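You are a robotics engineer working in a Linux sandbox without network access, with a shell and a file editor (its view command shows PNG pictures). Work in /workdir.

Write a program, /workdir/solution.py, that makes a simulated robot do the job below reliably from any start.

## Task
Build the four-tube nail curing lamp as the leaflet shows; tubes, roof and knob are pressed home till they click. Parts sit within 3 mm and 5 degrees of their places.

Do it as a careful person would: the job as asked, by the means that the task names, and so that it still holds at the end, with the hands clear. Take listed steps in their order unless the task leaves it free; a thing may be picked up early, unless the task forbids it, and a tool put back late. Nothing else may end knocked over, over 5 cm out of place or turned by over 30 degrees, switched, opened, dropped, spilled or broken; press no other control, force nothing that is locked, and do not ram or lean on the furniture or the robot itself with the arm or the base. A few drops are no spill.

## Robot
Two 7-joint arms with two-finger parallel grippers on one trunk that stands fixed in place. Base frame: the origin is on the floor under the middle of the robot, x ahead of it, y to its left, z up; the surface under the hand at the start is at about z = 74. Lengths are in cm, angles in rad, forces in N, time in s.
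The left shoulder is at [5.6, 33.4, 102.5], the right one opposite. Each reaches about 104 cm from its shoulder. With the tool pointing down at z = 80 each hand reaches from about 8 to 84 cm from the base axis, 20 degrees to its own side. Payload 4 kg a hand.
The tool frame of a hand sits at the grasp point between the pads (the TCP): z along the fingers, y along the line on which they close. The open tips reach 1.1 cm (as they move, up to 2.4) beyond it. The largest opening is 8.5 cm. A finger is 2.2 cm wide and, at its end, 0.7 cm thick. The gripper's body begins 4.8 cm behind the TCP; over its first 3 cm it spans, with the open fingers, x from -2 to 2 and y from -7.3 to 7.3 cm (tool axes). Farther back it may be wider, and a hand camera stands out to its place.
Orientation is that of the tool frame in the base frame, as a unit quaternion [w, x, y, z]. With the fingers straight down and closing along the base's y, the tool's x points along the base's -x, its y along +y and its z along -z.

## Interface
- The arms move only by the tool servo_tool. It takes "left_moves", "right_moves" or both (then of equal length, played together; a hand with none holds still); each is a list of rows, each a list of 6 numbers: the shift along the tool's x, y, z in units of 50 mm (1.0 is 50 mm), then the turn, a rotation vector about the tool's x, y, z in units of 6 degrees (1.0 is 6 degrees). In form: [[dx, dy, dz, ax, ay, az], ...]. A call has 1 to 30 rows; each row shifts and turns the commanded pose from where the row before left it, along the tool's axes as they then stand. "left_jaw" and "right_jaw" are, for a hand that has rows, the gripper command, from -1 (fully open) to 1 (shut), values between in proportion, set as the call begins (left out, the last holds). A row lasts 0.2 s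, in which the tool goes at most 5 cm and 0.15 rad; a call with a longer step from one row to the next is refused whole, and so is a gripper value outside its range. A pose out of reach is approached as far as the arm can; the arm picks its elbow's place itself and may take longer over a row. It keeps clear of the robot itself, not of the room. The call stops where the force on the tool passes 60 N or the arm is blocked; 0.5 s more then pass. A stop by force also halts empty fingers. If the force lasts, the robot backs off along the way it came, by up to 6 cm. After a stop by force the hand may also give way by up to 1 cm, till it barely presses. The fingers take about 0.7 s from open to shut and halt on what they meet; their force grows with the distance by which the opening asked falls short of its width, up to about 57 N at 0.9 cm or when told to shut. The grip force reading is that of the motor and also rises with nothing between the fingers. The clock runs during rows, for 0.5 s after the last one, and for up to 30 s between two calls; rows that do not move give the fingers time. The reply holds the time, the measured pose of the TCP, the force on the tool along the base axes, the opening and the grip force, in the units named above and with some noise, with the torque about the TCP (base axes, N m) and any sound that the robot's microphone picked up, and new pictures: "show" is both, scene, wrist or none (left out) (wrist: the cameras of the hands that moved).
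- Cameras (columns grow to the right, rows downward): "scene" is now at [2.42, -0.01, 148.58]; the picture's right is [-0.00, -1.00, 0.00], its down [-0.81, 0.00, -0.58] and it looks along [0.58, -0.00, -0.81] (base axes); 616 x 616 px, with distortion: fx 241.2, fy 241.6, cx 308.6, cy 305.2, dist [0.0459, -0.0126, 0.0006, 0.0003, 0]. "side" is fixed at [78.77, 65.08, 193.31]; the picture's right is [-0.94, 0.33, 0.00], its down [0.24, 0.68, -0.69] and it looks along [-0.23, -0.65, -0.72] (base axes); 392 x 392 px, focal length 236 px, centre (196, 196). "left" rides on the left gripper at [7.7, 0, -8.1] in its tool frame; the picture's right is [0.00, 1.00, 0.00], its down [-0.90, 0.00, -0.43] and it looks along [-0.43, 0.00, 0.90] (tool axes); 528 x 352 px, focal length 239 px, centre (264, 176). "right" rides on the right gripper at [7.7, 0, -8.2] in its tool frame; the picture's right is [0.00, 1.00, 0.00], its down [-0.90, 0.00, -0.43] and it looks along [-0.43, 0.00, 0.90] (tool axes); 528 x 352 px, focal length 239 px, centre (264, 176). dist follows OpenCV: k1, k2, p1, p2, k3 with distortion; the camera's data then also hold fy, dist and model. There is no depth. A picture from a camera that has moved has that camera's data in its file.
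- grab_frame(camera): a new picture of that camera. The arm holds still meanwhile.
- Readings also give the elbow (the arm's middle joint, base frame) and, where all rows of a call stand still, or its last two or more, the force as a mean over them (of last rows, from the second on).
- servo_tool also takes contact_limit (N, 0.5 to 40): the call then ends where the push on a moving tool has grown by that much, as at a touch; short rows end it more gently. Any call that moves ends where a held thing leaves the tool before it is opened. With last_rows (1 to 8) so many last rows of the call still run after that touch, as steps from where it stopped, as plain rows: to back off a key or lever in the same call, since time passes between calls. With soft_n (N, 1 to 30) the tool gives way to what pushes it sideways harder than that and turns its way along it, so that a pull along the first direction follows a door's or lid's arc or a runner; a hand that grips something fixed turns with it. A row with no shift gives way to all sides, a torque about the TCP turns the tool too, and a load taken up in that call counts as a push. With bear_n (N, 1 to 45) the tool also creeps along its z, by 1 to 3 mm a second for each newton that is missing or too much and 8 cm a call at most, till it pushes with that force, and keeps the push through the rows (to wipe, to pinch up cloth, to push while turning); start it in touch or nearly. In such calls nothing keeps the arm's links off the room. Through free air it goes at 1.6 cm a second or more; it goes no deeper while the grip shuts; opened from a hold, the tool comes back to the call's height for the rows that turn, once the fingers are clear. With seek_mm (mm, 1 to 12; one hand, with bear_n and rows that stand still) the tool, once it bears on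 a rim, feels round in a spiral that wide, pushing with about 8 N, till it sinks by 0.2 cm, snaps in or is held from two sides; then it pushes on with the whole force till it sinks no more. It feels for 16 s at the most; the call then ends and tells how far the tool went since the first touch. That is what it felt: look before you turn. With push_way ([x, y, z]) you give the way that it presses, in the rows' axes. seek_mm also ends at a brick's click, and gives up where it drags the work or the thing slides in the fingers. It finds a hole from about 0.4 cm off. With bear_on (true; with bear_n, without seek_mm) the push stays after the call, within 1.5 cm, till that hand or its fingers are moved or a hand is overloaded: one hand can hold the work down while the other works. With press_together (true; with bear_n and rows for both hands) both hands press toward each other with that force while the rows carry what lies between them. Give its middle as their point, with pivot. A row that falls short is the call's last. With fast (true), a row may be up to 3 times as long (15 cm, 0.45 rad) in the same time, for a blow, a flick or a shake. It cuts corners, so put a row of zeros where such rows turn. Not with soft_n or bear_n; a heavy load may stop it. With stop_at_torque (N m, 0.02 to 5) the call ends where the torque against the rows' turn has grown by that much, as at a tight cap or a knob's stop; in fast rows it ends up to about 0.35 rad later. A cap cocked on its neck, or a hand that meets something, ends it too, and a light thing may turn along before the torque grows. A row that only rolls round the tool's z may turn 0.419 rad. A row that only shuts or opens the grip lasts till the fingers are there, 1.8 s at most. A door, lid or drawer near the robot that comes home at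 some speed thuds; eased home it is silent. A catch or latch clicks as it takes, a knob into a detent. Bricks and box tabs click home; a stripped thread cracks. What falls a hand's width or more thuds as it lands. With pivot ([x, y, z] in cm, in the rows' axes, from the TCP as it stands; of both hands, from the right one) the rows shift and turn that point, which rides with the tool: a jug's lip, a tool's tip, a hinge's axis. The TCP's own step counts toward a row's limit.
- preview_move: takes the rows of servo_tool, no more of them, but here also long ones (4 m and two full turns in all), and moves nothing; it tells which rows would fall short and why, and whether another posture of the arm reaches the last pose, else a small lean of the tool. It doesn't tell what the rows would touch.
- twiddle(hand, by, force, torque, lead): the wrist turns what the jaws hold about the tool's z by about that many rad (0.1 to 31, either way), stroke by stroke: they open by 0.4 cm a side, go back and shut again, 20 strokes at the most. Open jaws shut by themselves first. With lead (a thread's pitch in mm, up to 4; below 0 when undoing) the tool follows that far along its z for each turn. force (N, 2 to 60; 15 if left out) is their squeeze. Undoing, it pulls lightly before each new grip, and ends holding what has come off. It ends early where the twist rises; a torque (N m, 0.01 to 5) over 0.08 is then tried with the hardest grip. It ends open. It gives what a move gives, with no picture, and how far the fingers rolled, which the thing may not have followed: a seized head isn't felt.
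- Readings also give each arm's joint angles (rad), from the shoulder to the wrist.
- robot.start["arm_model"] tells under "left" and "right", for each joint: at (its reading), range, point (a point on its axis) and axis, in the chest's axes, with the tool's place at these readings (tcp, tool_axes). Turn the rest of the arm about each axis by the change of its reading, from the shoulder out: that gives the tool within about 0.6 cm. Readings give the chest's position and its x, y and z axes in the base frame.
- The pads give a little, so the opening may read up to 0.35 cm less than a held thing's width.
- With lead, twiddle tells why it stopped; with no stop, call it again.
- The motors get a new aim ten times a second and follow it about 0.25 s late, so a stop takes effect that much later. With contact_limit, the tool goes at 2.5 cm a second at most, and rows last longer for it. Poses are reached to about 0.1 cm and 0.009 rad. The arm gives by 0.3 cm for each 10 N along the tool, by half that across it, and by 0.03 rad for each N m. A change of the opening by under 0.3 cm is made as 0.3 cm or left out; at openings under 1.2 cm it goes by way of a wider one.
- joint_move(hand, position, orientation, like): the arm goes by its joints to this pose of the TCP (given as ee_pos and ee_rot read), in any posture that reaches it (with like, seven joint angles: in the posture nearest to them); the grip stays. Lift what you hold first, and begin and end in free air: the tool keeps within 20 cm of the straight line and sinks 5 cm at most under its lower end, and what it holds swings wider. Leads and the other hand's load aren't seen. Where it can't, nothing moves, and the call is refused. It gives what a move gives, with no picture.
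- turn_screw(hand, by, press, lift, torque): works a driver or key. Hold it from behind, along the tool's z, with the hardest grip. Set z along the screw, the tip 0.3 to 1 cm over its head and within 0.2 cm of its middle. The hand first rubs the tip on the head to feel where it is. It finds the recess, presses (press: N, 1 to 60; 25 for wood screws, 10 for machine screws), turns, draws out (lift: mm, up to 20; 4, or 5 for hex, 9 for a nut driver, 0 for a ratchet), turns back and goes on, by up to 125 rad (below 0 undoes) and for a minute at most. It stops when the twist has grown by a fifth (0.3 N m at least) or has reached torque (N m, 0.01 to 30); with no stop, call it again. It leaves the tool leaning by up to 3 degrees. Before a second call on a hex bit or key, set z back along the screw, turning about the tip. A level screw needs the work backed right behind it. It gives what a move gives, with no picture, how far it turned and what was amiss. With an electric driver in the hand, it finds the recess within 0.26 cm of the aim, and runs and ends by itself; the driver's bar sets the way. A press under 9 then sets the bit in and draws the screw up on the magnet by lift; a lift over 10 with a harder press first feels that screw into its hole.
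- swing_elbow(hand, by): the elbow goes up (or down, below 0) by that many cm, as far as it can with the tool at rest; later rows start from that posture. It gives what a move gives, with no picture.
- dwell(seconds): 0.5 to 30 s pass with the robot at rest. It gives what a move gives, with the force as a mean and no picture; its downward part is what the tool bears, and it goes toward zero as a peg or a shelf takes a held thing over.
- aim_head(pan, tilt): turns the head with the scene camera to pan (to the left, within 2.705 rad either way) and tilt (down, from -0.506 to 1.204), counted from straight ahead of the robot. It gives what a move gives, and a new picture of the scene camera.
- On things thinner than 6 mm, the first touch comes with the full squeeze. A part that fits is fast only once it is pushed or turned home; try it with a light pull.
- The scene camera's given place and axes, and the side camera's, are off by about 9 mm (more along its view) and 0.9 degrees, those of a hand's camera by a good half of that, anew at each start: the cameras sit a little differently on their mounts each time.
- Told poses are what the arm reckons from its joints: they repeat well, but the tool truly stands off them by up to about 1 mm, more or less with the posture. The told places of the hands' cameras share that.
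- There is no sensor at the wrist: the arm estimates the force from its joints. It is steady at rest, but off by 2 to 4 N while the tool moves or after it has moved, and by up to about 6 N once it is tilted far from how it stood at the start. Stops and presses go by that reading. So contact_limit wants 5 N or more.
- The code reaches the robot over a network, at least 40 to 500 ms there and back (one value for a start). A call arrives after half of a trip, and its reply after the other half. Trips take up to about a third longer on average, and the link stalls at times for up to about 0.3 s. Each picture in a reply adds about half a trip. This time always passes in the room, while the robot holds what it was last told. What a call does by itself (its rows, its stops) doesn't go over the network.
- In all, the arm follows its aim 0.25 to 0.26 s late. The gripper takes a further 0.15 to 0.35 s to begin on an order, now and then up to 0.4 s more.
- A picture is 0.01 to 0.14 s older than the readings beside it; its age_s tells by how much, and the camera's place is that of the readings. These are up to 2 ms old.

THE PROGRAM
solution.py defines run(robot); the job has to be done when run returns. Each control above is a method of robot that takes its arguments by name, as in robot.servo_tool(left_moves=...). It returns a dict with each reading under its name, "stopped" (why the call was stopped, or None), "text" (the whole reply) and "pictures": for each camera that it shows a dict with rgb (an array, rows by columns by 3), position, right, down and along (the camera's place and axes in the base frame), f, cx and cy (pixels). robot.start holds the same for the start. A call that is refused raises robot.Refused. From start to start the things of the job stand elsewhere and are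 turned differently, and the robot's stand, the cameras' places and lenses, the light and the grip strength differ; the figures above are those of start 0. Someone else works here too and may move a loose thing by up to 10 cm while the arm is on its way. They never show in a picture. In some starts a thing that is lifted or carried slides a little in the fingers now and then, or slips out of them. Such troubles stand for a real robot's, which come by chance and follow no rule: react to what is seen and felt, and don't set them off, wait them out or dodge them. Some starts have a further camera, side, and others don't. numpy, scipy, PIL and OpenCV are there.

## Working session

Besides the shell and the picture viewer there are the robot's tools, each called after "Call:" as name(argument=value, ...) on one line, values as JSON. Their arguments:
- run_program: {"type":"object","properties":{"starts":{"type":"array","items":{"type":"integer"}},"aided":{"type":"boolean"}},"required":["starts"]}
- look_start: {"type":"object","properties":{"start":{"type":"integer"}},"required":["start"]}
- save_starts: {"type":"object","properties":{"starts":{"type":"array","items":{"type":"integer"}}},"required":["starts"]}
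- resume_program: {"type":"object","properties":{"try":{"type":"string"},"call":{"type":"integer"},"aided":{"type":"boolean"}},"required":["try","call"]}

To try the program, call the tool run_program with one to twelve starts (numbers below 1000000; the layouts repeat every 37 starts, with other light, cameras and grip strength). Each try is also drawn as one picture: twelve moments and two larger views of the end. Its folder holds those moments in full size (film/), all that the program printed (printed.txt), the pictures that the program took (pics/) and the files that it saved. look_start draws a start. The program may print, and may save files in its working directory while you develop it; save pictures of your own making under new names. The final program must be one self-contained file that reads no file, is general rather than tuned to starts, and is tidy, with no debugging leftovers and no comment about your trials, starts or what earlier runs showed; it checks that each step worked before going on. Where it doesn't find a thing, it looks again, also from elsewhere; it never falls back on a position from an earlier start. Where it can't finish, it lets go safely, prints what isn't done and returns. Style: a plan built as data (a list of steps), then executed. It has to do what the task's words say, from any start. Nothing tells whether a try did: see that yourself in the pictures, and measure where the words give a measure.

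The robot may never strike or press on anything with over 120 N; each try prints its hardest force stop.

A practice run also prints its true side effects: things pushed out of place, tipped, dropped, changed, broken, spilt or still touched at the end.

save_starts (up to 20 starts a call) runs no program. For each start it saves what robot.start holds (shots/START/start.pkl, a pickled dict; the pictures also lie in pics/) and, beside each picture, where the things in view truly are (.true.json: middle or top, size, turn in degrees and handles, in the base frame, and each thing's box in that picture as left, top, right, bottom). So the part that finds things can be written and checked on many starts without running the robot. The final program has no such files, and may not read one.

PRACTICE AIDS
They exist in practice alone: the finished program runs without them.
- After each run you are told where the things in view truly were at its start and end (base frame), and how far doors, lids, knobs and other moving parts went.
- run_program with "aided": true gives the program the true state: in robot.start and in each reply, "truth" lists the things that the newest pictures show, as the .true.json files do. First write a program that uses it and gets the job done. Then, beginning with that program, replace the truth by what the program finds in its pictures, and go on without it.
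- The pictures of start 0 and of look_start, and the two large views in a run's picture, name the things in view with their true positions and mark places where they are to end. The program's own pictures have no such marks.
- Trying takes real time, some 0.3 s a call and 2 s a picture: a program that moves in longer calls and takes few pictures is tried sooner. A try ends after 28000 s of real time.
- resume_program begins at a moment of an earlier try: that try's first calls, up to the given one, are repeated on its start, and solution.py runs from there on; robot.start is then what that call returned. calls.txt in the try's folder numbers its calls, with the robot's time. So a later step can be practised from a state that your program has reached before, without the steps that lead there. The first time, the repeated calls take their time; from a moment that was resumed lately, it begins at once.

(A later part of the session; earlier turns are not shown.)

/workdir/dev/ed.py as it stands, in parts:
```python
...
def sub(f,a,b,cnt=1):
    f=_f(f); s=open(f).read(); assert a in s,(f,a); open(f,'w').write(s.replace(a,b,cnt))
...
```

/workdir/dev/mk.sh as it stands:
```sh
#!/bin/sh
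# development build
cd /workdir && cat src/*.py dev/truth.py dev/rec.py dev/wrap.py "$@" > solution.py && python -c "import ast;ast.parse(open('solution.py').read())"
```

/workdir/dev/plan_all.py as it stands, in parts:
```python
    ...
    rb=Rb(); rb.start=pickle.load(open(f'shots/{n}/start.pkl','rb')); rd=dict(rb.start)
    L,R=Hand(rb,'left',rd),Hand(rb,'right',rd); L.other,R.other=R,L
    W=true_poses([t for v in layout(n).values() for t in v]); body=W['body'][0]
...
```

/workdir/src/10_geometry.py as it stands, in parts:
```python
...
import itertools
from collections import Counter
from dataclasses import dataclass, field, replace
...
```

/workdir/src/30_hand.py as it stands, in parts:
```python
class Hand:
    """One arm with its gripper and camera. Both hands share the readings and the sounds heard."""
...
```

```bash
cd /workdir && cat src/70*
```

```text
# ---------------------------------------------------------------- what is known of the work

TABLE = 74.0
WORK_AREA = (60, 0), (28, 58)  # middle and half size

# Height of a loose part's frame over the table, and how far its pose may stray from a first guess.
LIES_AT = {"pan": 1.5, "tube": 1.8, "wall": 0.8, "roof": 0.8, "knob": 0.8}
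STRAY = {"body": leeway(1, 1, 1, 0.3, 0.3, 4), "pan": leeway(0.7, 0.7, 0.7, 5, 5, 3),
         "tube": leeway(0.5, 0.5, 0.02, 0.5, 0.5, 3), "wall": leeway(0.5, 0.5, 0.02, 0.5, 0.3, 3),
         "roof": leeway(0.5, 0.5, 0.4, 1, 1, 3), "knob": leeway(0.5, 0.5, 0.02, 0.1, 0.1, 0.1)}
CREDIBLE = {"pan": 0.35, "tube": 0.5, "wall": 0.48, "roof": 0.5, "knob": 0.2}  # colour score times edge support


def within(kind, T, point, margin):
    """Whether a point lies over a thing's footprint, widened by a margin."""
    low, high = np.array(BOUNDS[kind])[:, :2]
    local = apply(inverse(T), point)[:2]
    return np.all((local > low - margin) & (local < high + margin))


class Bench:
    """The two hands, the lamp as far as it is built, the steps that are left and the parts that lie about."""

    def __init__(self, robot, plan):
        readings, sounds = dict(robot.start), []
        self.hands = right, left = [Hand(robot, name, readings, sounds) for name in ("right", "left")]
        right.other, left.other = left, right
        self.lamp, self.body, self.level = SHAPES["body"], shift(55, 0, TABLE), TABLE
        self.to_do, self.done, self.placed = list(plan), [], set()
        self.loose, self.surveys = {}, 0
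        self.calibrated, self.in_doubt = False, True

    @property
    def carrier(self):
        return next((hand for hand in self.hands if hand.load), None)

    @property
    def screens(self):
        return [(self.body, self.lamp.boxes)]

    def tick_off(self, count=1):
        """Count steps as done, or with a count below 0 as open again."""
        plan, count = self.done + self.to_do, len(self.done) + count
        self.done, self.to_do, self.lamp = plan[:count], plan[count:], SHAPES["body"]
        for step in self.done:
            if step.kind:  # the edges of the large parts help to place the lamp
                self.lamp = self.lamp.joined(SHAPES[step.kind], step.seat[:3, 3], step.kind in ("wall", "roof"))

    def overview(self):
        """Pictures of the whole table, from other places each time."""
        self.surveys += 1
        dx, dy, facings = [(0, 0, [180]), (-5, -9, [150, 210]), (6, 5, [165, 195])][(self.surveys - 1) % 3]
        views = []
        for hand in self.hands:
            if not hand.load:
                if hand.side * hand.other.tool[1, 3] > -15:
                    park(hand.other, self.body)
                for x, y in ((46, 32), (64, 26)):
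                    aim_camera(hand, (x + dx, (y + dy) * hand.side, TABLE + 1), self.body, facings, [42])
                    views.append(hand.look(gap=FULL_GAP))
        return views

    def survey(self):
        """Find the lamp's body and the loose parts."""
        views = self.overview()
        if not self.calibrated:
            for view in views[::2]:
                calibrate_on_fingers(view.hand, view)
                balance_white(view.hand, view)
        self.find_body(views)
        if not self.calibrated:
            self.calibrate()
        if not self.carrier:
            self.find_parts(views)
        self.in_doubt = False

    def find_body(self, views):
        guesses = [T for _, T in candidates("body", views, self.level, *WORK_AREA, 4)]
        fits = [fit(Target(self.lamp, T, STRAY["body"]), views, 7, around(0.7))
                for T in guesses + [self.body] * self.calibrated]
        best = max(fits, key=lambda result: result.support, default=None)
        if best is None or best.support < 0.5:
            raise Trouble("the lamp's body is not to be seen")
        self.body = levelled(best.pose)

    def calibrate(self):
        """Fix each camera's place on its hand from two near views of the lamp's body."""
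        for hand in self.hands[::-1]:
            park(hand.other, self.body)
            views = []
            for facings in ([180], [105, 255]):
                aim_camera(hand, apply(self.body, (0, 0, 3)), self.body, facings, [28])
                views.append(hand.look())
            near = fit(Target(self.lamp, self.body, STRAY["body"]), views, 7, around(0.5, 1))
            mount = hand.mount
            body, support = calibrate_on_body(hand, views, near.pose)
            if support < 0.7:
                hand.mount = mount
                raise Trouble("the lamp's body is not where it was seen")
            self.body, self.level = levelled(body), body[2, 3]
        self.calibrated = True

    def spot(self, kind, views, centre, reach, count):
        """Poses of things of a kind that these views show, with their credibility, the best first."""
        found = []
        for score, guess in candidates(kind, views, self.level + LIES_AT[kind], centre, reach, count):
            result = fit(Target(SHAPES[kind], guess, STRAY[kind], self.screens), views, 3.5)
            found.append((score * result.support, result.pose))
        return sorted(found, key=lambda item: -item[0])

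    def find_parts(self, views):
        table = table_outline(views, self.level)
        taken, self.loose = [("body", self.body)], {}
        for kind in ("roof", "pan", "tube", "wall", "knob"):
            wanted = sum(step.kind == kind and step not in self.placed for step in self.to_do)
            poses = self.loose[kind] = []
            for credit, T in self.spot(kind, views, *WORK_AREA, wanted + 8) if wanted else ():
                margin = 4 if kind == "wall" else 0.5
                if (len(poses) < wanted and credit > CREDIBLE[kind]
                        and cv2.pointPolygonTest(table, tuple(T[:2, 3]), True) > -2
                        and not any(within(other, U, T[:3, 3], margin if other in ("pan", "roof") else 0.5)
                                    for other, U in taken)):
                    poses.append(T)
                    taken.append((kind, T))

    def as_known(self, screens):
        """The lamp as a thing to be fitted that has not moved."""
        guess = raised(self.body, self.level - self.body[2, 3])
        return Target(self.lamp, guess, leeway(0.05, 0.05, 0.04, 0.03, 0.03, 0.12), screens)

    def track_body(self, views, screens=()):
        """Follow the body where it has shifted a little."""
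        known = self.as_known(screens)
        kept = fit(known, views, 2.2)
        shifted = fit(replace(known, sigma=leeway(0.3, 0.3, 0.04, 0.03, 0.03, 1)), views, starts=around(0.5, 1))
        trace("  kept body", kept)
        trace("  shifted body", shifted)
        result = shifted if shifted.support > kept.support + 0.06 else kept
        if result.support < 0.5:
            raise Trouble("the lamp's body is not where it was seen")
        self.body = levelled(result.pose)

    def relate(self, part, views, kind):
        """Fit a part and the lamp against each other; the first view says where the two are in the room."""
        lamp = self.as_known([(part.guess, part.shape.boxes)])
        lamp, result = fit_together([lamp, part], views, 2.2, adrift=views[1] if len(views) > 1 else None)
        trace("  relate body", lamp)
        trace("  relate " + kind, result, difference(part.guess, result.pose))
        if lamp.support < 0.5:
            raise Trouble("the lamp's body is not where it was seen")
        self.body = levelled(lamp.pose)
        return result
```

```bash
cd /workdir && cat src/80* src/90*
```

```text
# ---------------------------------------------------------------- taking a part

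@dataclass(eq=False)
class Step:
    name: str
    work: Callable
    kind: str = None  # of the part that it takes
    seat: np.ndarray = None  # where that part goes, in the body's frame
    rests_on: int = 0  # so many of the steps before it are checked again if the part does not go in


@dataclass
class Load:
    step: Step
    grip: Grip
    held: np.ndarray  # the part in the tool's frame
    source: np.ndarray  # where it lay
    offers: int = 0  # how often it has been offered to its place


def recognise(bench, kind, guess, views):
    """The pose of a loose part from near by; it has to be about where it was seen before."""
    near = candidates(kind, views, guess[2, 3], guess[:2, 3], (2.5, 2.5), 1)
    seeds = [guess] + [moved(guess, T[:3, 3] - guess[:3, 3]) for _, T in near]
    others = [(T, SHAPES[name].boxes) for name, poses in bench.loose.items() for T in poses
              if apart(T, guess)[0] > 2]
    result = max((fit(Target(SHAPES[kind], seed, STRAY[kind], bench.screens + others), views, starts=around(0.5))
                  for seed in seeds), key=lambda result: result.support)
    trace("recognise " + kind, result)
    if result.support < 0.5:
        raise Trouble("it is not where it was seen")
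    return result.pose


def take(bench, step, parts):
    """Pick up one of these parts for a step; returns the hand that holds it."""
    if not parts:
        raise Trouble("it is nowhere to be seen")
    choice = choose(bench.hands, step, parts, bench.body)
    hand, grip, part = choice.hand, choice.grip, choice.part
    path = taking_path(hand, part, grip)
    make_way(hand, path, choice.joints, bench.body)
    travel(hand, path[0], choice.joints, bench.body)
    hand.rest(1, gap=FULL_GAP)
    views = [hand.look()]
    part = recognise(bench, step.kind, part, views)
    hand.glide(taking_path(hand, part, grip)[1], gap=grip.opening, stride=2)
    views.append(hand.look())
    part = recognise(bench, step.kind, part, views[1:])
    part = fit(Target(SHAPES[step.kind], part, STRAY[step.kind], bench.screens), views, 2).pose
    trace("part " + step.kind, part)
    path = taking_path(hand, part, grip)
    hand.glide(path[2], stride=0.8, contact_limit=10)
    hand.rest(1, gap=0)
    if abs(hand.gap - grip.width) > 0.3:
        hand.rest(1, gap=grip.opening)
        raise Trouble("the fingers did not close on it")
    bench.loose[step.kind] = [T for T in bench.loose[step.kind] if T is not choice.part]
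    # The jaws centre the part and square it up; only a shift along the pads and a turn between them remain.
    offset = difference(np.eye(4), inverse(hand.tool) @ part @ grip.tool) * (1, 0, 1, 0, 1, 0)
    held = nudge(offset) @ inverse(choice.spin @ grip.tool)
    hand.load = Load(step, grip, held, hand.tool @ held)
    bench.placed.discard(step)
    hand.glide(path[1], stride=0.8)
    hand.glide(path[0], stride=2)
    return hand


def rise(hand, path):
    """Go straight up out of the work, and on to the first pose of the path that led into it."""
    if path[1][2, 3] > hand.aim[2, 3] + 0.3:
        hand.move_by((path[1] - hand.aim)[2, 3] * UP, stride=1.5)
    hand.reset_aim()
    hand.move(path[0], stride=2)


def let_go(hand, path):
    """Open the fingers and draw them off the part."""
    kind, opening = hand.load.step.kind, hand.load.grip.opening
    hand.load = None
    # A wall tips easily, so it is left standing between barely parted fingers.
    hand.rest(5 if kind == "wall" else 2, gap=0.58 if kind == "wall" else opening)
    trace("released", hand.force, difference(hand.aim, hand.tool))
    hand.move_by(3 * UP - 0.5 * (kind == "tube") * unit(hand.aim[:3, 2] * (1, 1, 0)), stride=0.5)
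    rise(hand, path)


def put_back(bench, hand):
    """Set the load down where it was taken."""
    load = hand.load
    down = load.source @ inverse(load.held)
    path = [hand.arm.eased(raised(down, HOVER)), raised(down, 3), down]
    cost, joints = hand.arm.posture_for(path)
    if not np.isfinite(cost):
        raise Trouble("there is no place to set it down")
    make_way(hand, path, joints, bench.body)
    travel(hand, path[0], joints, bench.body)
    hand.move(path[1], stride=1, contact_limit=6)
    hand.move(raised(down, -0.2), stride=0.15, contact_limit=5)
    bench.loose[load.step.kind].append(hand.tool @ load.held)
    let_go(hand, path)


# ---------------------------------------------------------------- bringing it to its place

def slides(shifts):
    return [shift(x, 0, z) @ turn("y", angle) for x, z, angle in shifts]


SMALL_SLIDES = slides([(0, 0.5, 0), (0.5, 0, 0), (-0.5, 0, 0), (0, -0.5, 0), (0, 0, 6), (0, 0, -6), (0, 1, 0),
                       (1, 0, 0), (-1, 0, 0), (0, 0.5, 6), (0, 0.5, -6), (0, 0, 12), (0, 0, -12)])
LARGE_SLIDES = slides(itertools.product((0, 0.9, -0.9, 1.8, -1.8), (0, 0.7, 1.4), (0, 9, -9, 18, -18, 27, -27, 36, -36)))


def sight(bench, hand, track):
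    """See with both cameras how the load sits between the fingers, and where it stands to the body."""
    load, kind = hand.load, hand.load.step.kind
    views = [hand.look(), hand.other.look()]
    if track:
        bench.track_body(views, [(hand.tool @ load.held, SHAPES[kind].boxes)])
    pads, sag = inverse(load.held) @ shift(0, 0, finger_reach(load.grip.width) - 1), 1.5 if kind == "pan" else 0.2
    firm = Target(SHAPES[kind], hand.tool @ load.held, leeway(0.02, 0.02, 0.02, sag, 0.5, 0.2), bench.screens, pads)
    loose = replace(firm, sigma=leeway(0.3, 0.02, 0.3, sag, 4, 0.2))
    kept, slid = fit(firm, views, 2.5), fit(loose, views, starts=SMALL_SLIDES)
    if slid.support < 0.6:
        slid = max(slid, fit(loose, views, starts=LARGE_SLIDES), key=lambda result: result.support)
    trace("  kept " + kind, kept)
    trace("  slid " + kind, slid, difference(firm.guess @ pads, slid.pose @ pads))
    result = bench.relate(replace(loose, guess=slid.pose) if slid.support > kept.support + 0.04 else firm, views, kind)
    if result.support < 0.4:
        raise Trouble("it does not show between the fingers")
    load.held = inverse(hand.tool) @ result.pose


def placing(bench, hand, offset=(0, 0, 0)):
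    """The tool pose that puts the load this far (in the body's frame) from its place."""
    return bench.body @ moved(hand.load.step.seat, offset) @ inverse(hand.load.held)


def shortfall(bench, hand):
    """How far the load stands from its place, in the body's frame."""
    return (inverse(bench.body) @ hand.tool @ hand.load.held)[:3, 3] - hand.load.step.seat[:3, 3]


def watch(bench, hand, tool, swept):
    """Bring the free hand's camera to where it sees most of the load at this tool pose."""
    kind, watcher = hand.load.step.kind, hand.other
    if watcher.gap < FULL_GAP - 1:
        watcher.rest(1, gap=FULL_GAP)
    part, gripper = tool @ hand.load.held, [(tool, gripper_boxes(hand.gap))]

    def merit(T):
        view = View(watcher, watcher.sample, T, watcher.gap)
        screens = gripper + view.screens[:1]
        of_part = visible_outline(SHAPES[kind], part, view, screens + bench.screens)[0]
        of_lamp = visible_outline(bench.lamp, bench.body, view, screens + [(part, SHAPES[kind].boxes)])[0]
        sight = unit(part[:3, 3] - view.camera[:3, 3])
        return (6 * len(of_part) / len(SHAPES[kind].point) + min(len(of_lamp) / 150, 1.5)
                + 2 * abs(sight @ tool[:3, 1]))

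    middle = (apply(part, np.mean(BOUNDS[kind], axis=0)) * 2 + apply(bench.body, (0, 0, 3))) / 3
    aim_camera(watcher, middle, bench.body, range(0, 360, 15), (28, 35), (0, 15, 30, 40), swept, merit)


def brace(bench, hand):
    """Put the free hand's fingers behind the housing, so that the body can neither slide nor tip."""
    helper, swept = hand.other, swept_balls(hand, [hand.aim, placing(bench, hand)], hand.joints)
    cost, path, joints = best_brace(helper, brace_options(helper, bench.body, hand.load.step), swept)
    if not np.isfinite(cost):
        raise Trouble("the other hand cannot hold the body")
    helper.rest(1, gap=0)
    travel(helper, path[0], joints, bench.body)
    helper.glide(path[1], stride=1.2, contact_limit=10)
    helper.move(path[2], stride=0.3, rest=1)
    trace("brace", helper.force @ bench.body[:3, :3], difference(path[2], helper.tool))


def unbrace(bench, helper):
    helper.move_by(1.5 * bench.body[:3, 1], stride=0.4)
    helper.move_by(6 * UP, stride=2)


def way_in(bench, hand):
    return seating_path(hand, bench.body, hand.load.step, inverse(hand.load.held))


def held_badly(bench, hand):
    """Whether the load has turned so far in the fingers that it has to be taken anew."""
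    load = hand.load
    turned = min(apart(turn("z", angle) @ load.grip.tool, inverse(load.held))[1] for angle in SYMMETRY[load.step.kind])
    return turned > 15 or not np.isfinite(hand.arm.posture_for(way_in(bench, hand))[0])


def bring(bench, hand):
    """Carry the load to a pose over its place, with the other hand's camera watching."""
    path = way_in(bench, hand)
    _, joints = hand.arm.posture_for(path)
    make_way(hand, path, joints, bench.body)
    travel(hand, path[0], joints, bench.body)
    watch(bench, hand, path[2], np.r_[swept_balls(hand, path, joints), hand.balls()])
    sight(bench, hand, track=True)
    if held_badly(bench, hand):
        raise Setback("it has turned in the fingers")


# ---------------------------------------------------------------- putting it in

def grid(first, second):
    """Offsets from two lists of steps (vector, count), nearest first."""
    (a, m), (b, n) = first, second
    cells = sorted(itertools.product(range(-m, m + 1), range(-n, n + 1)), key=lambda c: c[0] ** 2 + 1.1 * c[1] ** 2)
    return [i * np.array(a) + j * np.array(b) for i, j in cells if (i / (m + 0.5)) ** 2 + (j / (n + 0.5)) ** 2 < 1]


# Sideways offsets at which a part is offered to its opening, the likeliest first.
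TRIES = {"tube": [np.array((x, 0, z)) for x, z in ((0, 0.12), (0, 0.42), (0, -0.18), (0.3, 0.12), (-0.3, 0.12))],
         "wall": grid(((0, 0.17, 0), 2), ((0.12, 0, 0), 2)),
         "roof": [np.array((x, y, 0)) for y in (-0.03, -0.2) for x in (0, 0.3, -0.3, 0.6, -0.6)],
         "knob": grid(((0.15, 0, 0), 2), ((0, 0.15, 0), 2))}

# Heights over its place at which a part meets the rim of its opening, and from which on it is inside.
ENTRY = {"wall": (1.2, 0.45), "roof": (0.8, 0.28), "knob": (1.0, 0.5)}


def press_home(bench, hand, way, before=lambda: None):
    """Press harder and harder, until there is a click."""
    for force in (20, 28, 36, 45, 53):
        if not hand.clicked:
            before()
        if not hand.clicked:
            hand.press(way, force)
            trace("press", force, shortfall(bench, hand), hand.force @ bench.body[:3, :3], hand.other.force @ bench.body[:3, :3], hand.clicked)
    hand.ease()


def check_fast(hand, way):
    """Without a click, try the part with a light pull; one that is not fast is drawn out again."""
    hand.ease()
    if not hand.clicked:
        start = hand.tool
        hand.move_by(-0.45 * way, stride=0.1, rest=2)
        trace("pull", difference(start, hand.tool), hand.force)
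        if way @ (start - hand.tool)[:3, 3] > 0.18:
            hand.move_by(-2 * way, stride=0.3)
            raise Trouble("it did not click")
        hand.ease()


def offer_tube(bench, hand):
    """Push a tube lightly at one offset after another, until its plug enters the socket."""
    way, body, braced = bench.body[:3, 1], bench.body, hand.other.tool
    for offset in TRIES["tube"]:
        hand.move(placing(bench, hand, offset + (0, -1.9, 0)), stride=0.5)
        hand.move(placing(bench, hand, offset + (0, -1.35, 0)), stride=0.3)
        hand.press(way, 12)
        bench.body = moved(body, way * (way @ (hand.other.tool - braced)[:3, 3]))
        trace("offer", offset, shortfall(bench, hand), hand.force @ bench.body[:3, :3], hand.clicked)
        if hand.clicked or shortfall(bench, hand)[1] > -0.75:
            return
        hand.move(placing(bench, hand, offset + (0, -2.1, 0)), stride=0.5)
    raise Trouble("it does not find its socket")


def plug_in(bench, hand):
    """Press a tube into its socket against the other hand."""
    helper, way = hand.other, bench.body[:3, 1]
    try:
        brace(bench, hand)
        offer_tube(bench, hand)
        press_home(bench, hand, way, before=lambda: helper.move_by(-0.55 * way, stride=0.2))
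    finally:
        unbrace(bench, helper)
    check_fast(hand, way)
    trace("plugged", shortfall(bench, hand), hand.force @ bench.body[:3, :3])
    bench.body = moved(bench.body, way * shortfall(bench, hand)[1])


def feel_in(bench, hand):
    """Lower the load lightly into its opening, at one offset after another."""
    kind = hand.load.step.kind
    rim, inside = ENTRY[kind]
    for offset in TRIES[kind]:
        hand.move(placing(bench, hand, offset + (rim + 0.5) * UP), stride=0.5, rest=1)
        hand.move(placing(bench, hand, offset + (rim - 0.35) * UP), stride=0.2)
        if shortfall(bench, hand)[2] < rim - 0.2:
            hand.move(placing(bench, hand, offset - 0.15 * UP), stride=0.15, contact_limit=6)
        height = shortfall(bench, hand)[2]
        trace("poke", offset, shortfall(bench, hand), hand.force @ bench.body[:3, :3], hand.readings["stopped"], hand.clicked)
        if height < inside or hand.clicked:
            return
        rim = max(height, ENTRY[kind][0] - 0.3)
        hand.move(placing(bench, hand, offset + (rim + 0.5) * UP), stride=0.4)
    raise Trouble("it does not find its opening")


def stand_in(bench, hand):
    feel_in(bench, hand)
    hand.ease()


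def press_on(bench, hand):
    feel_in(bench, hand)
    press_home(bench, hand, -UP)
    check_fast(hand, -UP)


def lay_pan(bench, hand):
    """Set the pan down on the floor of the body and slide it up to the housing."""
    hand.move(placing(bench, hand, (0, -0.6, 0.6)), stride=0.6, contact_limit=6)
    hand.move(placing(bench, hand, (0, -0.6, -0.3)), stride=0.15, contact_limit=5)
    height = shortfall(bench, hand)[2]
    trace("pan down", shortfall(bench, hand), hand.force @ bench.body[:3, :3])
    if height > 0.5:
        raise Trouble("it does not come down on the floor")
    hand.move(placing(bench, hand, (0, -0.6, height + 0.1)))
    hand.move(placing(bench, hand, (0, 0, height + 0.1)), stride=0.15, contact_limit=5)
    trace("pan in", shortfall(bench, hand), hand.force @ bench.body[:3, :3])


# ---------------------------------------------------------------- checking

ASKEW = [turn("y", 6), turn("y", -6), *around(0.4, 0.8), shift(0, 0, 1)]
SITS_WITHIN = {"pan": (0.45, 0.5, 0.35), "wall": (0.3, 0.5, 0.4)}  # at any corner, along the body's axes


def locate(bench, step, views):
    """Fit a part that has been left in or near its place."""
    shape = SHAPES[step.kind]
    bench.track_body(views, [(bench.body @ step.seat, shape.boxes)])
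    sigma = leeway(0.2, 0.3, 0.15, 1, 5 if step.kind == "wall" else 1, 1.5)
    part = Target(shape, bench.body @ step.seat, sigma, bench.screens)
    starts = [part.guess] + [part.guess @ start for start in ASKEW]
    fits = [fit(replace(part, guess=start), views, 3) for start in starts]
    best = max(fits, key=lambda result: result.support + 0.04 * (result is fits[0]))
    result = bench.relate(replace(part, guess=best.pose), views, step.kind)
    trace("inspect " + step.kind, result, difference(bench.body @ step.seat, result.pose))
    return result


def closer_look(bench, step):
    """Two pictures of a part's place, from the hand that is nearer to it."""
    middle = apply(bench.body @ step.seat, np.mean(BOUNDS[step.kind], axis=0))
    hand, views = max(bench.hands, key=lambda hand: hand.side * middle[1]), []
    park(hand.other, bench.body)
    for facings in (range(90, 181, 15), range(195, 286, 15)):
        aim_camera(hand, middle, bench.body, facings, [28, 34])
        views.append(hand.look(gap=FULL_GAP))
    return views


def inspect(bench, step, views):
    """Check that a part that does not click sits in its place; one that sits beside it is taken out again."""
    result = locate(bench, step, views or closer_look(bench, step))
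    if result.support < 0.5:
        if not views:
            bench.placed.discard(step)
        raise Trouble("it does not show in its place")
    corners = np.array(list(itertools.product(*zip(*BOUNDS[step.kind]))))
    if np.any(np.abs(apply(inverse(bench.body @ step.seat) @ result.pose, corners) - corners) > SITS_WITHIN[step.kind]):
        take(bench, step, [result.pose])
        raise Setback("it sat beside its place")


# ---------------------------------------------------------------- the kinds of step

def hold(bench, step):
    """The hand that holds this step's part. A part that sits badly in it or will not go in is taken anew."""
    hand = bench.carrier
    if hand and (held_badly(bench, hand) or hand.load.offers >= 2 and step.kind != "wall"):
        put_back(bench, hand)
        bench.tick_off(-step.rests_on)
        raise Setback("it was put back")
    return hand or take(bench, step, bench.loose.get(step.kind))


def install(bench, hand, put_in):
    """From over its place, put the load in and let go of it."""
    step, path = hand.load.step, way_in(bench, hand)
    hand.load.offers += 1
    try:
        hand.glide(path[1])
        hand.glide(path[2], stride=0.5, rest=1, contact_limit=8)
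        sight(bench, hand, track=False)
        hand.sounds.clear()
        put_in(bench, hand)
    except Trouble:
        rise(hand, path)
        raise
    let_go(hand, way_in(bench, hand))
    bench.placed.add(step)


def fetch_and(put_in):
    """The work of a step that takes a part, puts it in and checks it by its click or else by sight."""
    def work(bench, step):
        views = []
        if step not in bench.placed:
            hand = hold(bench, step)
            bring(bench, hand)
            install(bench, hand, put_in)
            if step.kind not in SITS_WITHIN:
                return
            if clearance(placed_balls(hand.tool, hand_balls(FULL_GAP)), hand.other.balls()) > 2:
                hand.rest(1, gap=FULL_GAP)
            views = [hand.look(), hand.other.look()]
        inspect(bench, step, views)
    return work


def tucking_path(body, facing, lean):
    """Tool poses that bring the shut fingertips down before the pan's lip, under the last socket, and up to it."""
    T = turn("x", lean) @ turn("z", facing) @ turn("x", 180)
    tips = apply(T, list(itertools.product((-1.1, 1.1), (-0.9, 0.9), [finger_reach(0)])))
    T = shift(SOCKETS[-1][0], PAN_LIP - tips[:, 1].max(), FLOOR + 0.4 - tips[:, 2].min()) @ T
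    return [body @ moved(T, offset) for offset in ((0, -1.2, 10), (0, -1.2, 0), (0, 0, 0))]


def tuck_pan(bench, _):
    """A tube's click jolts the pan forward: slide it back up to the housing."""
    bench.track_body([hand.look() for hand in bench.hands])
    options = []
    for hand, facing, lean in itertools.product(bench.hands, range(0, 360, 90), (5, 12, 20)):
        path = tucking_path(bench.body, facing, lean)
        cost, joints = station_cost(hand, [hand.arm.eased(path[0]), *path[1:]], 0, bench.body)
        if np.isfinite(cost):
            effort = 0.3 * np.abs(joints - hand.joints).max() + ((lean - 14) / 12) ** 2
            options.append((cost + effort, hand, path, joints))
    if not options:
        raise Trouble("no hand reaches its lip")
    _, hand, path, joints = min(options, key=lambda option: option[0])
    path[0], way = hand.arm.eased(path[0]), bench.body[:3, 1]
    hand.rest(1, gap=0)
    make_way(hand, path, joints, bench.body)
    travel(hand, path[0], joints, bench.body)
    hand.glide(path[1], stride=0.6, contact_limit=8)
    hand.move(moved(path[2], 0.3 * way), stride=0.15)
    short = way @ (path[2] - hand.tool)[:3, 3]
    trace("tucked", hand.name, round(short, 2), hand.force @ bench.body[:3, :3])
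    hand.move(path[1], stride=0.6)
    hand.glide(path[0], stride=2.5)
    if not -0.25 < short < 0.4:
        raise Trouble("it is not felt to come up against the housing")


# ---------------------------------------------------------------- the job

PLAN = [
    Step("lay in the mirror pan", fetch_and(lay_pan), "pan", shift(0, -1.7, FLOOR)),
    Step("plug in the lower left tube", fetch_and(plug_in), "tube", tube_seat(0)),
    Step("slide the pan home", tuck_pan),
    Step("plug in the lower right tube", fetch_and(plug_in), "tube", tube_seat(1)),
    Step("slide the pan home", tuck_pan),
    Step("plug in the upper left tube", fetch_and(plug_in), "tube", tube_seat(2)),
    Step("slide the pan home", tuck_pan),
    Step("plug in the upper right tube", fetch_and(plug_in), "tube", tube_seat(3)),
    Step("stand in the left wall", fetch_and(stand_in), "wall", shift(-11.2, -2.6, FLOOR)),
    Step("stand in the right wall", fetch_and(stand_in), "wall", shift(11.2, -2.6, FLOOR)),
    Step("press on the roof", fetch_and(press_on), "roof", shift(0, -2.1, 8.0), rests_on=2),
    Step("press on the timer knob", fetch_and(press_on), "knob", shift(*SHAFT, HOUSING_TOP)),
]
ATTEMPTS = 8


def carry_out(bench):
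    """Do the steps in turn; after any trouble, look at the work afresh and try again."""
    failures = Counter()
    while bench.to_do and failures[bench.to_do[0]] < ATTEMPTS:
        step = bench.to_do[0]
        try:
            if bench.in_doubt:
                bench.survey()
            step.work(bench, step)
            bench.tick_off()
            trace("=====", bench.to_do and bench.to_do[0].name)
        except Trouble as trouble:
            trace("TROUBLE", str(trouble))
            print(f"{step.name}: {trouble}")
            failures[step] += 1
            bench.in_doubt = not isinstance(trouble, Setback)


def withdraw(bench):
    """Put down whatever is still held, and take both hands clear of the work."""
    moves = [(put_back, bench, hand) for hand in bench.hands if hand.load]
    moves += [(park, hand, bench.body) for hand in bench.hands]
    for action, *arguments in moves:
        try:
            action(*arguments)
        except Trouble as trouble:
            print(f"withdrawing: {trouble}")


def run(robot):
    bench = Bench(robot, PLAN)
    carry_out(bench)
    withdraw(bench)
    print("Not done: " + "; ".join(step.name for step in bench.to_do) if bench.to_do else "The lamp is built.")
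```

```bash
cd /workdir && cat dev/ed.py dev/lib.py dev/wrap.py dev/rec.py dev/truth.py; cat dev/score.py
```

```text
import glob
def _f(f): return f if '/' in f else glob.glob('/workdir/src/'+f+'*')[0]
def sub(f,a,b,cnt=1):
    f=_f(f); s=open(f).read(); assert a in s,(f,a); open(f,'w').write(s.replace(a,b,cnt))
def cut(f,a,b,new):
    f=_f(f); s=open(f).read(); i=s.index(a); j=s.index(b,i) if b else len(s); open(f,'w').write(s[:i]+new+s[j:])
import sys,glob,pickle,json,time,os; sys.path.insert(0,'/workdir/dev')
exec(''.join(open(f).read() for f in sorted(glob.glob('/workdir/src/*.py'))+['/workdir/dev/truth.py']))
from layouts import layout
np.set_printoptions(precision=2,suppress=True,linewidth=170,sign=' ',floatmode='fixed')
def trace(*a): pass
def told_camera(p): return pose(Rotation.from_matrix(np.array([p['right'],p['down'],p['along']]).T).as_matrix(),p['position'])
class FakeHand:
    def __init__(s,name): s.name=name; s.balance=np.ones(3,np.float32); s.load=None
def draw(view,items,S=2,screens=(),spread=1.2,label=''):
    im=cv2.resize(view.raw[...,::-1].copy(),None,fx=S,fy=S,interpolation=cv2.INTER_CUBIC)
    for k,T,*sc in items:
        sh=SHAPES[k] if isinstance(k,str) else k
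        o=visible_outline(sh,T,view,list(sc[0] if sc else screens)+(view.screens if sh is not SHAPES['fingers'] else []))
        if not len(o[0]): continue
        off,w,_,_=seek_edges(view,inverse(view.camera)@T,o,spread)
        for p,d in zip(view.pixels(apply(inverse(view.camera)@T,o[0])),off):
            cv2.circle(im,tuple((((p+.5)*S-.5)*16).astype(int)),int(9*S),(0,200,0) if abs(d)<.6 else (0,200,255) if abs(d)<1.3 else (0,0,255),-1,cv2.LINE_AA,4)
    cv2.putText(im,'/'.join(getattr(view,'name','').replace('/pics','').split('/')[-2:])+' '+label,(3,14),0,.5,(255,0,0),1)
    return im
def sheet(ims,cols=2,out='/workdir/pics/m.png'):
    ims=list(ims)+[np.zeros_like(ims[0])]*(-len(ims)%cols)
    cv2.imwrite(out,np.concatenate([np.concatenate(ims[i:i+cols],1) for i in range(0,len(ims),cols)],0))
def load_run(d,cal=True):
    """hands, views (in order) and true poses of a recorded run"""
    log=pickle.load(open(d+'/log.pkl','rb')); st=log[0][2]; H={s:FakeHand(s) for s in('left','right')}; V=[]
    H['left'].other,H['right'].other=H['right'],H['left']
    tool=lambda r,s:pose(Rotation.from_quat(np.roll(r[s+'_ee_rot'],-1)).as_matrix(),r[s+'_ee_pos'])
    files={s:[f for f in sorted(glob.glob(f'{d}/pics/*_{s}.png')) if '/000_' not in f] for s in H}
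    for s in H: H[s].told_mount=H[s].mount=inverse(tool(st,s))@told_camera(st['pictures'][s])
    i=0
    for n,kw,r in log[1:]:
        i+=n!='note' and 'refused' not in r
        if n=='note' and kw[0]=='cal':
            for s in H: H[s].mount,H[s].balance=kw[1][s]
            cal=False
        for s,p in r.get('pictures',{}).items():
            if s not in files: continue
            if 'left_ee_rot' not in r: files[s].pop(0); continue
            for q in H: H[q].tool,H[q].gap=tool(r,q),r[q+'_finger_gap']
            f=files[s].pop(0); v=View(H[s],dict(p,rgb=cv2.imread(f)[...,::-1].copy()),tool(r,s),r[s+'_finger_gap']); v.name=f; v.call=i; v.things=r.get('truth',[]); v.truth=true_poses(v.things); V.append(v)
    n=int(d.split('start')[-1].strip('/').split('_')[0]); W=true_poses([t for v in layout(n%37).values() for t in v])
    if cal and len(V)>=8:
        for h in H.values():
            own=[v for v in V[:8] if v.hand is h]; calibrate_on_fingers(h,own[0]); balance_white(h,own[0]); calibrate_on_body(h,own[2:],W['body'][0])
    return H,V,W
def err(kind,T,W):
    best=None
    for U in W[kind]:
        for a in ({'wall':(0,180),'roof':(0,180)}.get(kind,(0,))):
            d=difference(U@turn('z',a),T); d[3:]=np.degrees(d[3:])
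            if kind=='knob': d[5]=0
            c=np.linalg.norm(d[:3])+abs(d[5])*.1
            if best is None or c<best[0]: best=(c,d)
    return best[1]
def near(W,kind,p): return min(W[kind],key=lambda T:np.linalg.norm(T[:3,3]-p))

import traceback
_job = run; _S = {}
def _fmt(a):
    if isinstance(a, Fit): return 'sup %.2f n%d' % (a.support, a.count)
    if isinstance(a, np.ndarray):
        if a.shape == (4, 4): return '%s h%.1f t%.1f' % (a[:3, 3], heading(a[:, 0]), tilt(a))
        if a.shape == (6,): return '%s%s' % (a[:3], np.degrees(a[3:]))
    if isinstance(a, str) and a.startswith('stopped'): return 'STOP ' + a.split(': ')[1][:25]
    return '' if a is None else str(a)
def _calls(): return sum(n != 'note' and 'refused' not in r for n, k, r in _S['robot'].log) - 1 + _S.get('base', 0)
def _snapshot():
    b = _S.get('bench')
    if b is None: return
    def load(l): return l and dict(vars(l), step=[s is l.step for s in PLAN].index(True), grip=dict(vars(l.grip)))
    state = {k: v for k, v in vars(b).items() if k not in ('hands', 'to_do', 'lamp', 'done', 'placed')}; state['placed'] = [PLAN.index(s) for s in b.placed]
    _S.setdefault('snaps', {})[_calls()] = pickle.loads(pickle.dumps((state, len(PLAN) - len(b.to_do), [(h.aim, h.mount, h.told_mount, h.balance, load(h.load)) for h in b.hands])))
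_init = Bench.__init__
def _bench_init(self, robot, plan): _init(self, robot, plan); _S['bench'] = self
Bench.__init__ = _bench_init
def restore(robot, folder, call):
    """Development only: the bench as it was at a call of an earlier try."""
    st = pickle.load(open('/workdir/runs/%s/log.pkl' % folder, 'rb'))[0][2]
    for s in ('left', 'right'): st['pictures'][s]['rgb'] = np.zeros((352, 528, 3), np.uint8)
    now = dict(robot.start); robot.start = st; b = Bench(robot, PLAN); b.hands[0].readings.update(now); _S['base'] = call
    for h in b.hands: h.aim = h.tool
    try: snaps = pickle.load(open('/workdir/runs/%s/snaps.pkl' % folder, 'rb'))
    except OSError: return b
    at = max(k for k in snaps if k <= call); state, done, hands = snaps[at]; vars(b).update(state)
    b.tick_off(done); b.placed = {PLAN[i] for i in state.get('placed', ())}
    for h, (aim, h.mount, h.told_mount, h.balance, l) in zip(b.hands, hands):
        if at == call: h.aim = aim
        if l: h.load = Load(**dict(l, step=PLAN[l['step']], grip=Grip(**l['grip'])))
    return b
def trace(tag, *a):
    R = _S['robot']; extra = ''; _snapshot()
    kind = tag.split()[-1]
    T = a[0].pose if a and isinstance(a[0], Fit) else a[0] if a and getattr(a[0], 'shape', 0) == (4, 4) else None
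    things = next((r['truth'] for n, k, r in R.log[::-1] if r.get('truth')), None)
    if T is not None and things:
        c = [(difference(true_pose(t)[1] @ turn('z', s), T), t) for t in things if true_pose(t)[0] == kind for s in ((0, 180) if kind in ('wall', 'roof') else (0,))]
        if c:
            d, t = min(c, key=lambda d: np.linalg.norm(d[0][:3]) + (kind != 'knob') * abs(d[0][5])); extra = 'ERR %s %.1f' % (d[:3], np.degrees(d[5]))
            if kind != 'body': extra += ' tilt %.1f/%s' % (tilt(T), t['tilt'] % 90 if t['tilt'] % 90 < 45 else t['tilt'] % 90 - 90)
    t = next(r['t'] for n, k, r in R.log[::-1] if 't' in r)
    print('%3d %5.1f' % (_calls(), t), tag, *map(_fmt, a), extra, file=_S['out'], flush=True)
def run(robot):
    np.set_printoptions(precision=2, suppress=True, linewidth=200, sign=' ', floatmode='fixed')
    robot = _S['robot'] = Recorder(robot); _S['out'] = open('out.txt', 'w')
    try:
        globals().get('experiment', _job)(robot)
        if robot.start.get('truth') is not None:
            for cam in ('scene', 'left', 'right'): robot.grab_frame(camera=cam)
    except BaseException:
        traceback.print_exc(file=_S['out']); print('EXC', traceback.format_exc()[-150:])
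    finally:
        if 'bench' in _S: robot.note('cal', {h.name: (h.mount, h.balance) for h in _S['bench'].hands})
        _S['out'].close(); robot.save(); pickle.dump(_S.get('snaps', {}), open('snaps.pkl', 'wb'))

import pickle, time
class Recorder:
    """Development only: logs every call."""
    def __init__(self, robot):
        self._r = robot; self.start = robot.start; self.Refused = robot.Refused; self.log = []
        self.add('start', {}, robot.start)
    def add(self, name, kw, reply):
        r = {k: v for k, v in reply.items() if k != 'pictures'}
        r['pictures'] = {c: {k: v for k, v in p.items() if k != 'rgb'} for c, p in reply.get('pictures', {}).items()}
        self.log.append((name, kw, r))
    def note(self, *a): self.log.append(('note', a, {}))
    def save(self): pickle.dump(self.log, open('log.pkl', 'wb'))
    def __getattr__(self, name):
        f = getattr(self._r, name)
        def call(**kw):
            try: reply = f(**kw)
            except self.Refused as e:
                self.log.append((name, kw, {'refused': str(e)})); raise
            self.add(name, kw, reply); return reply
        return call

def true_pose(t):
    """Development only: part frame from a truth entry (tilt ignored)."""
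    n = t['name']; c = np.array(t['centre'], float); yaw = t.get('yaw', 0)
    if n == 'tube lamp body': return 'body', shift(c[0], c[1], t['foot_top_z'][0]) @ turn('z', yaw)
    if n == 'mirror pan': return 'pan', shift(*c) @ turn('z', yaw) @ shift(0, 0, -0.8)
    if n == 'plug-in lamp tube': return 'tube', shift(*c) @ turn('z', yaw)
    if n == 'mirror side wall': return 'wall', shift(c[0], c[1], sum(t['foot_top_z']) / 2 - 3.85) @ turn('z', yaw + 90)
    if n == 'lamp roof': return 'roof', shift(*c) @ turn('z', yaw) @ shift(0, 0, -1.4)
    if n == 'timer knob': return 'knob', shift(*c) @ turn('z', yaw) @ shift(0, 0, -0.8)
    return None, None
def true_poses(things):
    out = {}
    for t in things:
        k, T = true_pose(t)
        if k: out.setdefault(k, []).append(T)
    return out
exec(open('/workdir/dev/lib.py').read())
import re
def runs(args): return [d for a in args for d in sorted(glob.glob('/workdir/runs/%s*'%a))]
def score(d):
    log=[e for e in pickle.load(open(d+'/log.pkl','rb')) if e[0]!='note' and 'refused' not in e[2]]
    things=[t for n,k,r in log[-3:] for t in r.get('truth',[])]; P=true_poses(things); out=open(d+'/out.txt').read()
    t=next(r['t'] for n,k,r in log[::-1] if 't' in r); s='%s %.0fs'%(d.split('/')[-1],t)
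    if 'body' in P:
        B=P['body'][0]; B0=true_poses(log[0][2]['truth'])['body'][0]; s+=' body moved %.1f/%.0f |'%apart(B0,B)
        for st in PLAN:
            if st.kind and st.kind in P:
                e=min((difference(B@st.seat,T@turn('z',a)) for T in P[st.kind] for a in ((0,180) if st.kind in('wall','roof') else (0,))),key=lambda e:np.linalg.norm(e[:3])+(st.kind!='knob')*abs(e[5]))
                n=np.linalg.norm(e[:3]); s+=' %s%.2f'%(st.kind[0],n)+(str(e[:3]) if n>0.22 else '')
            elif st.kind: s+=' %s?'%st.kind[0]
    s+=' lean '+','.join(str(min(t['tilt']%90,90-t['tilt']%90)) for t in {tuple(t['centre']):t for t in things if 'wall' in t['name']}.values())
    s+=' | offers %d pokes %d'%(out.count(' offer'),out.count(' poke'))+' clicks '+','.join(re.findall(r'press (\d+) .*True',out))
    print(s)
    for l in out.splitlines():
        if 'TROUBLE' in l or 'failed' in l or 'Error' in l: print('     ',l[:150])
    for i,(n,k,r) in enumerate(log):
        if r.get('stopped') and 'as much as' not in r['stopped']: print('      stop',i,r['stopped'][:110])
        if r.get('heard') and r['heard']!='snap': print('      heard',i,r['heard'])
if __name__=='__main__':
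    for d in runs(sys.argv[1:]): score(d)
```

```bash
cd /workdir && python - <<'E'
exec(open('/workdir/dev/ed.py').read())
sub('10','from collections import Counter','from collections import Counter, defaultdict')
sub('70','self.loose, self.surveys = {}, 0','self.loose, self.surveys = defaultdict(list), 0')
sub('70','taken, self.loose = [("body", self.body)], {}','taken = [("body", self.body)]')
sub('80','bench.loose.get(step.kind))','bench.loose[step.kind])')
sub('/workdir/dev/plan_all.py',"L,R=Hand(rb,'left',rd),Hand(rb,'right',rd)","L,R=Hand(rb,'left',rd,[]),Hand(rb,'right',rd,[])")
E
(python dev/plan_all.py pan,tube,wall,roof,knob $(seq 0 18) > /tmp/p1.txt 2>&1 &  python dev/plan_all.py pan,tube,wall,roof,knob $(seq 19 36) > /tmp/p2.txt 2>&1; wait); cat /tmp/p1.txt /tmp/p2.txt | sed 's/\[[^]]*\]//g'
```

```text
0 47 0 93 p:r-0=-0.9 t:l20=-0.2 t:l20=-0.1 t:l25=0.2 t:l25=0.4 w:l-0=-1.0 w:l-0=-1.0 r:r-0=-0.9 k:l-0=-0.6 6s
1 60 7 -90 p:r-0=-0.5 t:l20=-0.5 t:l20=-0.4 t:l25=-0.1 t:l25=0.1 w:l-0=-1.2 w:l-10=-0.8 r:r-10=0.2 k:l-0=-0.4 3s
2 50 2 -90 p:r-0=-0.8 t:l20=-0.4 t:l20=-0.2 t:l25=0.0 t:l25=0.2 w:l-0=-1.0 w:l-0=-1.0 r:r-0=-0.8 k:l-0=-0.7 6s
3 65 2 -90 p:r-0=-0.8 t:l25=0.3 t:l20=-0.2 t:l25=0.1 t:l25=0.2 w:l-0=-0.9 w:l-10/-6=4.2 r:r-0=-0.8 k:l-15=0.8 2s
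4 55 -13 -90 p:r-0=-1.2 t:l20=0.0 t:l20=0.2 t:l25=0.5 t:l25=0.6 w:l-0=-0.6 w:l-20=0.5 r:r-0=-1.3 k:r10=0.7 5s
5 55 -8 -90 p:r-0=-1.0 t:l20=-0.1 t:l20=0.1 t:l25=0.3 t:l25=0.5 w:l-0=-0.7 w:l-10=-0.5 r:r-0=-1.1 k:l10=0.2 5s
6 60 2 -90 p:r-0=-0.8 t:l20=-0.4 t:l20=-0.2 t:l25=0.0 t:l25=0.2 w:l-0=-1.0 w:l-0=-0.8 r:r-0=-0.8 k:l10=-0.2 3s
7 51 -12 89 p:r-0=-1.0 t:r30=1.5 t:l20=0.2 t:r25=1.5 t:l20=0.8 w:l-20=0.4 w:l-0=-0.6 r:r-0=-1.2 k:l-0=-0.2 4s
8 60 -8 -90 p:r-0=-1.1 t:l20=-0.1 t:l20=0.1 t:l25=0.3 t:l25=0.5 w:l-0=-0.7 w:l-10=0.3 r:r-0=-1.1 k:l-15=1.3 4s
9 50 -3 -90 p:r-0=-1.0 t:l20=-0.2 t:l20=-0.1 t:l25=0.2 t:l25=0.3 w:l-0=-0.9 w:l-0=-0.9 r:r-0=-1.0 k:l-0=-0.5 6s
10 60 -8 -90 p:r-0=-1.1 t:l20=-0.1 t:l20=0.1 t:l25=0.3 t:l25=0.5 w:l-0=-0.7 w:l-10=0.3 r:r-0=-1.1 k:l-15=1.2 5s
11 55 7 -90 p:r-0=-0.7 t:l20=-0.5 t:l20=-0.4 t:l25=-0.1 t:l25=0.1 w:l-0=-1.2 w:l-0=-1.2 r:r-0=-0.7 k:l-0=-0.8 3s
12 65 -8 -90 p:r-0=-0.9 t:l20=-0.1 t:l20=0.2 t:l25=0.3 t:l25=0.5 w:l-10=0.1 w:l-20/6=5.9 r:r-0=-1.1 k:l25=2.9 3s
13 60 -8 -90 p:r-0=-1.1 t:l20=-0.1 t:l20=0.1 t:l25=0.3 t:l25=0.5 w:l-0=-0.7 w:l-10=0.2 r:r-0=-1.1 k:l-15=1.2 5s
14 49 -8 -174 p:r-0=-1.0 t:l20=0.1 t:l30=0.6 t:l25=1.2 t:l25=0.7 w:l-0=-0.8 w:l-0=-0.7 r:r-0=-1.0 k:l-0=-0.4 6s
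15 50 -3 -90 p:r-0=-0.8 t:l20=-0.2 t:l20=-0.1 t:l25=0.2 t:l25=0.4 w:l-0=-0.9 w:l-0=-0.9 r:r-0=-1.2 k:l-0=-0.5 6s
16 50 7 -90 p:r-0=-0.7 t:l20=-0.5 t:l20=-0.4 t:l25=-0.1 t:l25=0.1 w:l-0=-1.2 w:l-0=-1.2 r:r-0=-0.6 k:l-0=-0.8 5s
17 50 -3 -90 p:r-0=-0.9 t:l20=-0.2 t:l20=-0.1 t:l25=0.2 t:l25=0.3 w:l-0=-0.9 w:l-0=-0.9 r:r-0=-1.0 k:l-0=-0.5 6s
18 60 7 -90 p:r-0=-0.6 t:l20=-0.5 t:l20=-0.4 t:l25=-0.1 t:l25=0.1 w:l-0=-1.2 w:l-10=-0.8 r:r-0=-0.7 k:l-0=-0.4 3s
19 56 6 176 p:r-0=-0.5 t:l20=0.2 t:l20=-0.2 t:l25=0.2 t:l25=0.3 w:l-0=-1.2 w:l-10=-0.5 r:r-0=-0.7 k:l-0=-0.8 4s
20 48 -2 85 p:r-0=-0.8 t:l20=0.0 t:l20=0.1 t:l20=0.5 t:l25=0.5 w:l-0=-0.9 w:l-0=-0.9 r:r-0=-1.0 k:l-0=-0.5 6s
21 55 2 -90 p:r-0=-0.8 t:l20=-0.4 t:l20=-0.2 t:l25=0.0 t:l25=0.2 w:l-0=-1.0 w:l-0=-1.0 r:r-0=-0.8 k:l-0=-0.6 4s
22 50 -8 -90 p:r-0=-0.9 t:l20=-0.1 t:l20=0.1 t:l25=0.3 t:l25=0.5 w:l-0=-0.7 w:l-0=-0.7 r:r-0=-1.1 k:l10=0.1 6s
23 65 -8 -90 p:r-0=-1.0 t:l20=-0.1 t:l20=0.2 t:l25=0.3 t:l25=0.5 w:l-0=-0.3 w:l-20/6=5.3 r:r-0=-1.0 k:l25=2.9 4s
24 65 -8 -90 p:r-0=-1.1 t:l20=-0.1 t:l20=0.2 t:l25=0.3 t:l25=0.5 w:l-0=-0.3 w:l-20/6=5.3 r:r-0=-1.1 k:l25=2.9 4s
25 57 -13 92 p:r-0=-1.2 t:r20=1.6 t:l15=0.6 t:r25=1.7 t:r25=2.2 w:l25=1.6 w:l-10=0.0 r:r-0=-1.3 k:l10=0.3 4s
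26 50 -3 -90 p:r-0=-0.9 t:l20=-0.2 t:l20=-0.1 t:l25=0.2 t:l25=0.3 w:l-0=-0.9 w:l-0=-0.9 r:r-0=-1.0 k:l-0=-0.5 6s
27 55 -1 177 p:r-0=-0.8 t:l20=-0.2 t:l20=0.1 t:l25=0.3 t:l25=0.4 w:l-0=-0.9 w:l-0=-1.0 r:r-0=-0.8 k:l-0=-0.7 4s
28 56 -1 -179 p:r-0=-0.8 t:l20=-0.0 t:l20=0.1 t:l25=0.3 t:l25=0.5 w:l10=-0.8 w:l-0=-0.8 r:r-0=-0.8 k:l-0=-0.7 3s
29 60 -3 -90 p:r-0=-0.9 t:l20=-0.2 t:l20=-0.1 t:l25=0.2 t:l25=0.3 w:l-0=-0.9 w:l-10=-0.3 r:r-0=-0.9 k:l10=0.3 3s
30 50 -13 -90 p:r-0=-1.4 t:l20=0.1 t:l20=0.2 t:l25=0.5 t:l25=0.7 w:l-0=-0.6 w:l-10=-0.3 r:r-0=-1.3 k:r-0=0.3 4s
31 49 -10 86 p:r-0=-1.0 t:r20=1.6 t:l20=0.0 t:l20=0.8 t:l20=0.6 w:l-10=-0.5 w:l-0=-0.7 r:r-0=-1.1 k:l-0=-0.4 4s
32 60 -8 -90 p:r-0=-1.1 t:l20=-0.1 t:l20=0.1 t:l25=0.3 t:l25=0.5 w:l-0=-0.7 w:l-10=0.3 r:r-0=-1.1 k:l-15=1.3 4s
33 65 -8 -90 p:r-0=-0.9 t:l20=-0.1 t:l20=0.2 t:l25=0.3 t:l25=0.5 w:l-0=-0.3 w:l-20/6=5.3 r:r-0=-1.1 k:l25=2.9 4s
34 55 2 -90 p:r-0=-0.8 t:l20=-0.4 t:l20=-0.2 t:l25=0.1 t:l25=0.2 w:l-0=-1.0 w:l-0=-1.0 r:r-0=-0.8 k:l-0=-0.6 5s
35 65 -8 -90 p:r-0=-1.2 t:l20=-0.1 t:l20=0.2 t:l25=0.3 t:l25=0.5 w:l-0=-0.3 w:l-20/6=5.3 r:r-0=-1.0 k:l25=2.9 4s
36 56 -4 177 p:r-0=-0.8 t:l20=0.0 t:l30=0.4 t:l25=0.5 t:l25=0.6 w:l10=-0.5 w:l-0=-0.9 r:r-0=-1.0 k:l-0=-0.5 5s
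```

```bash
cd /workdir && sh dev/mk.sh && echo ok
```

```text
ok
```

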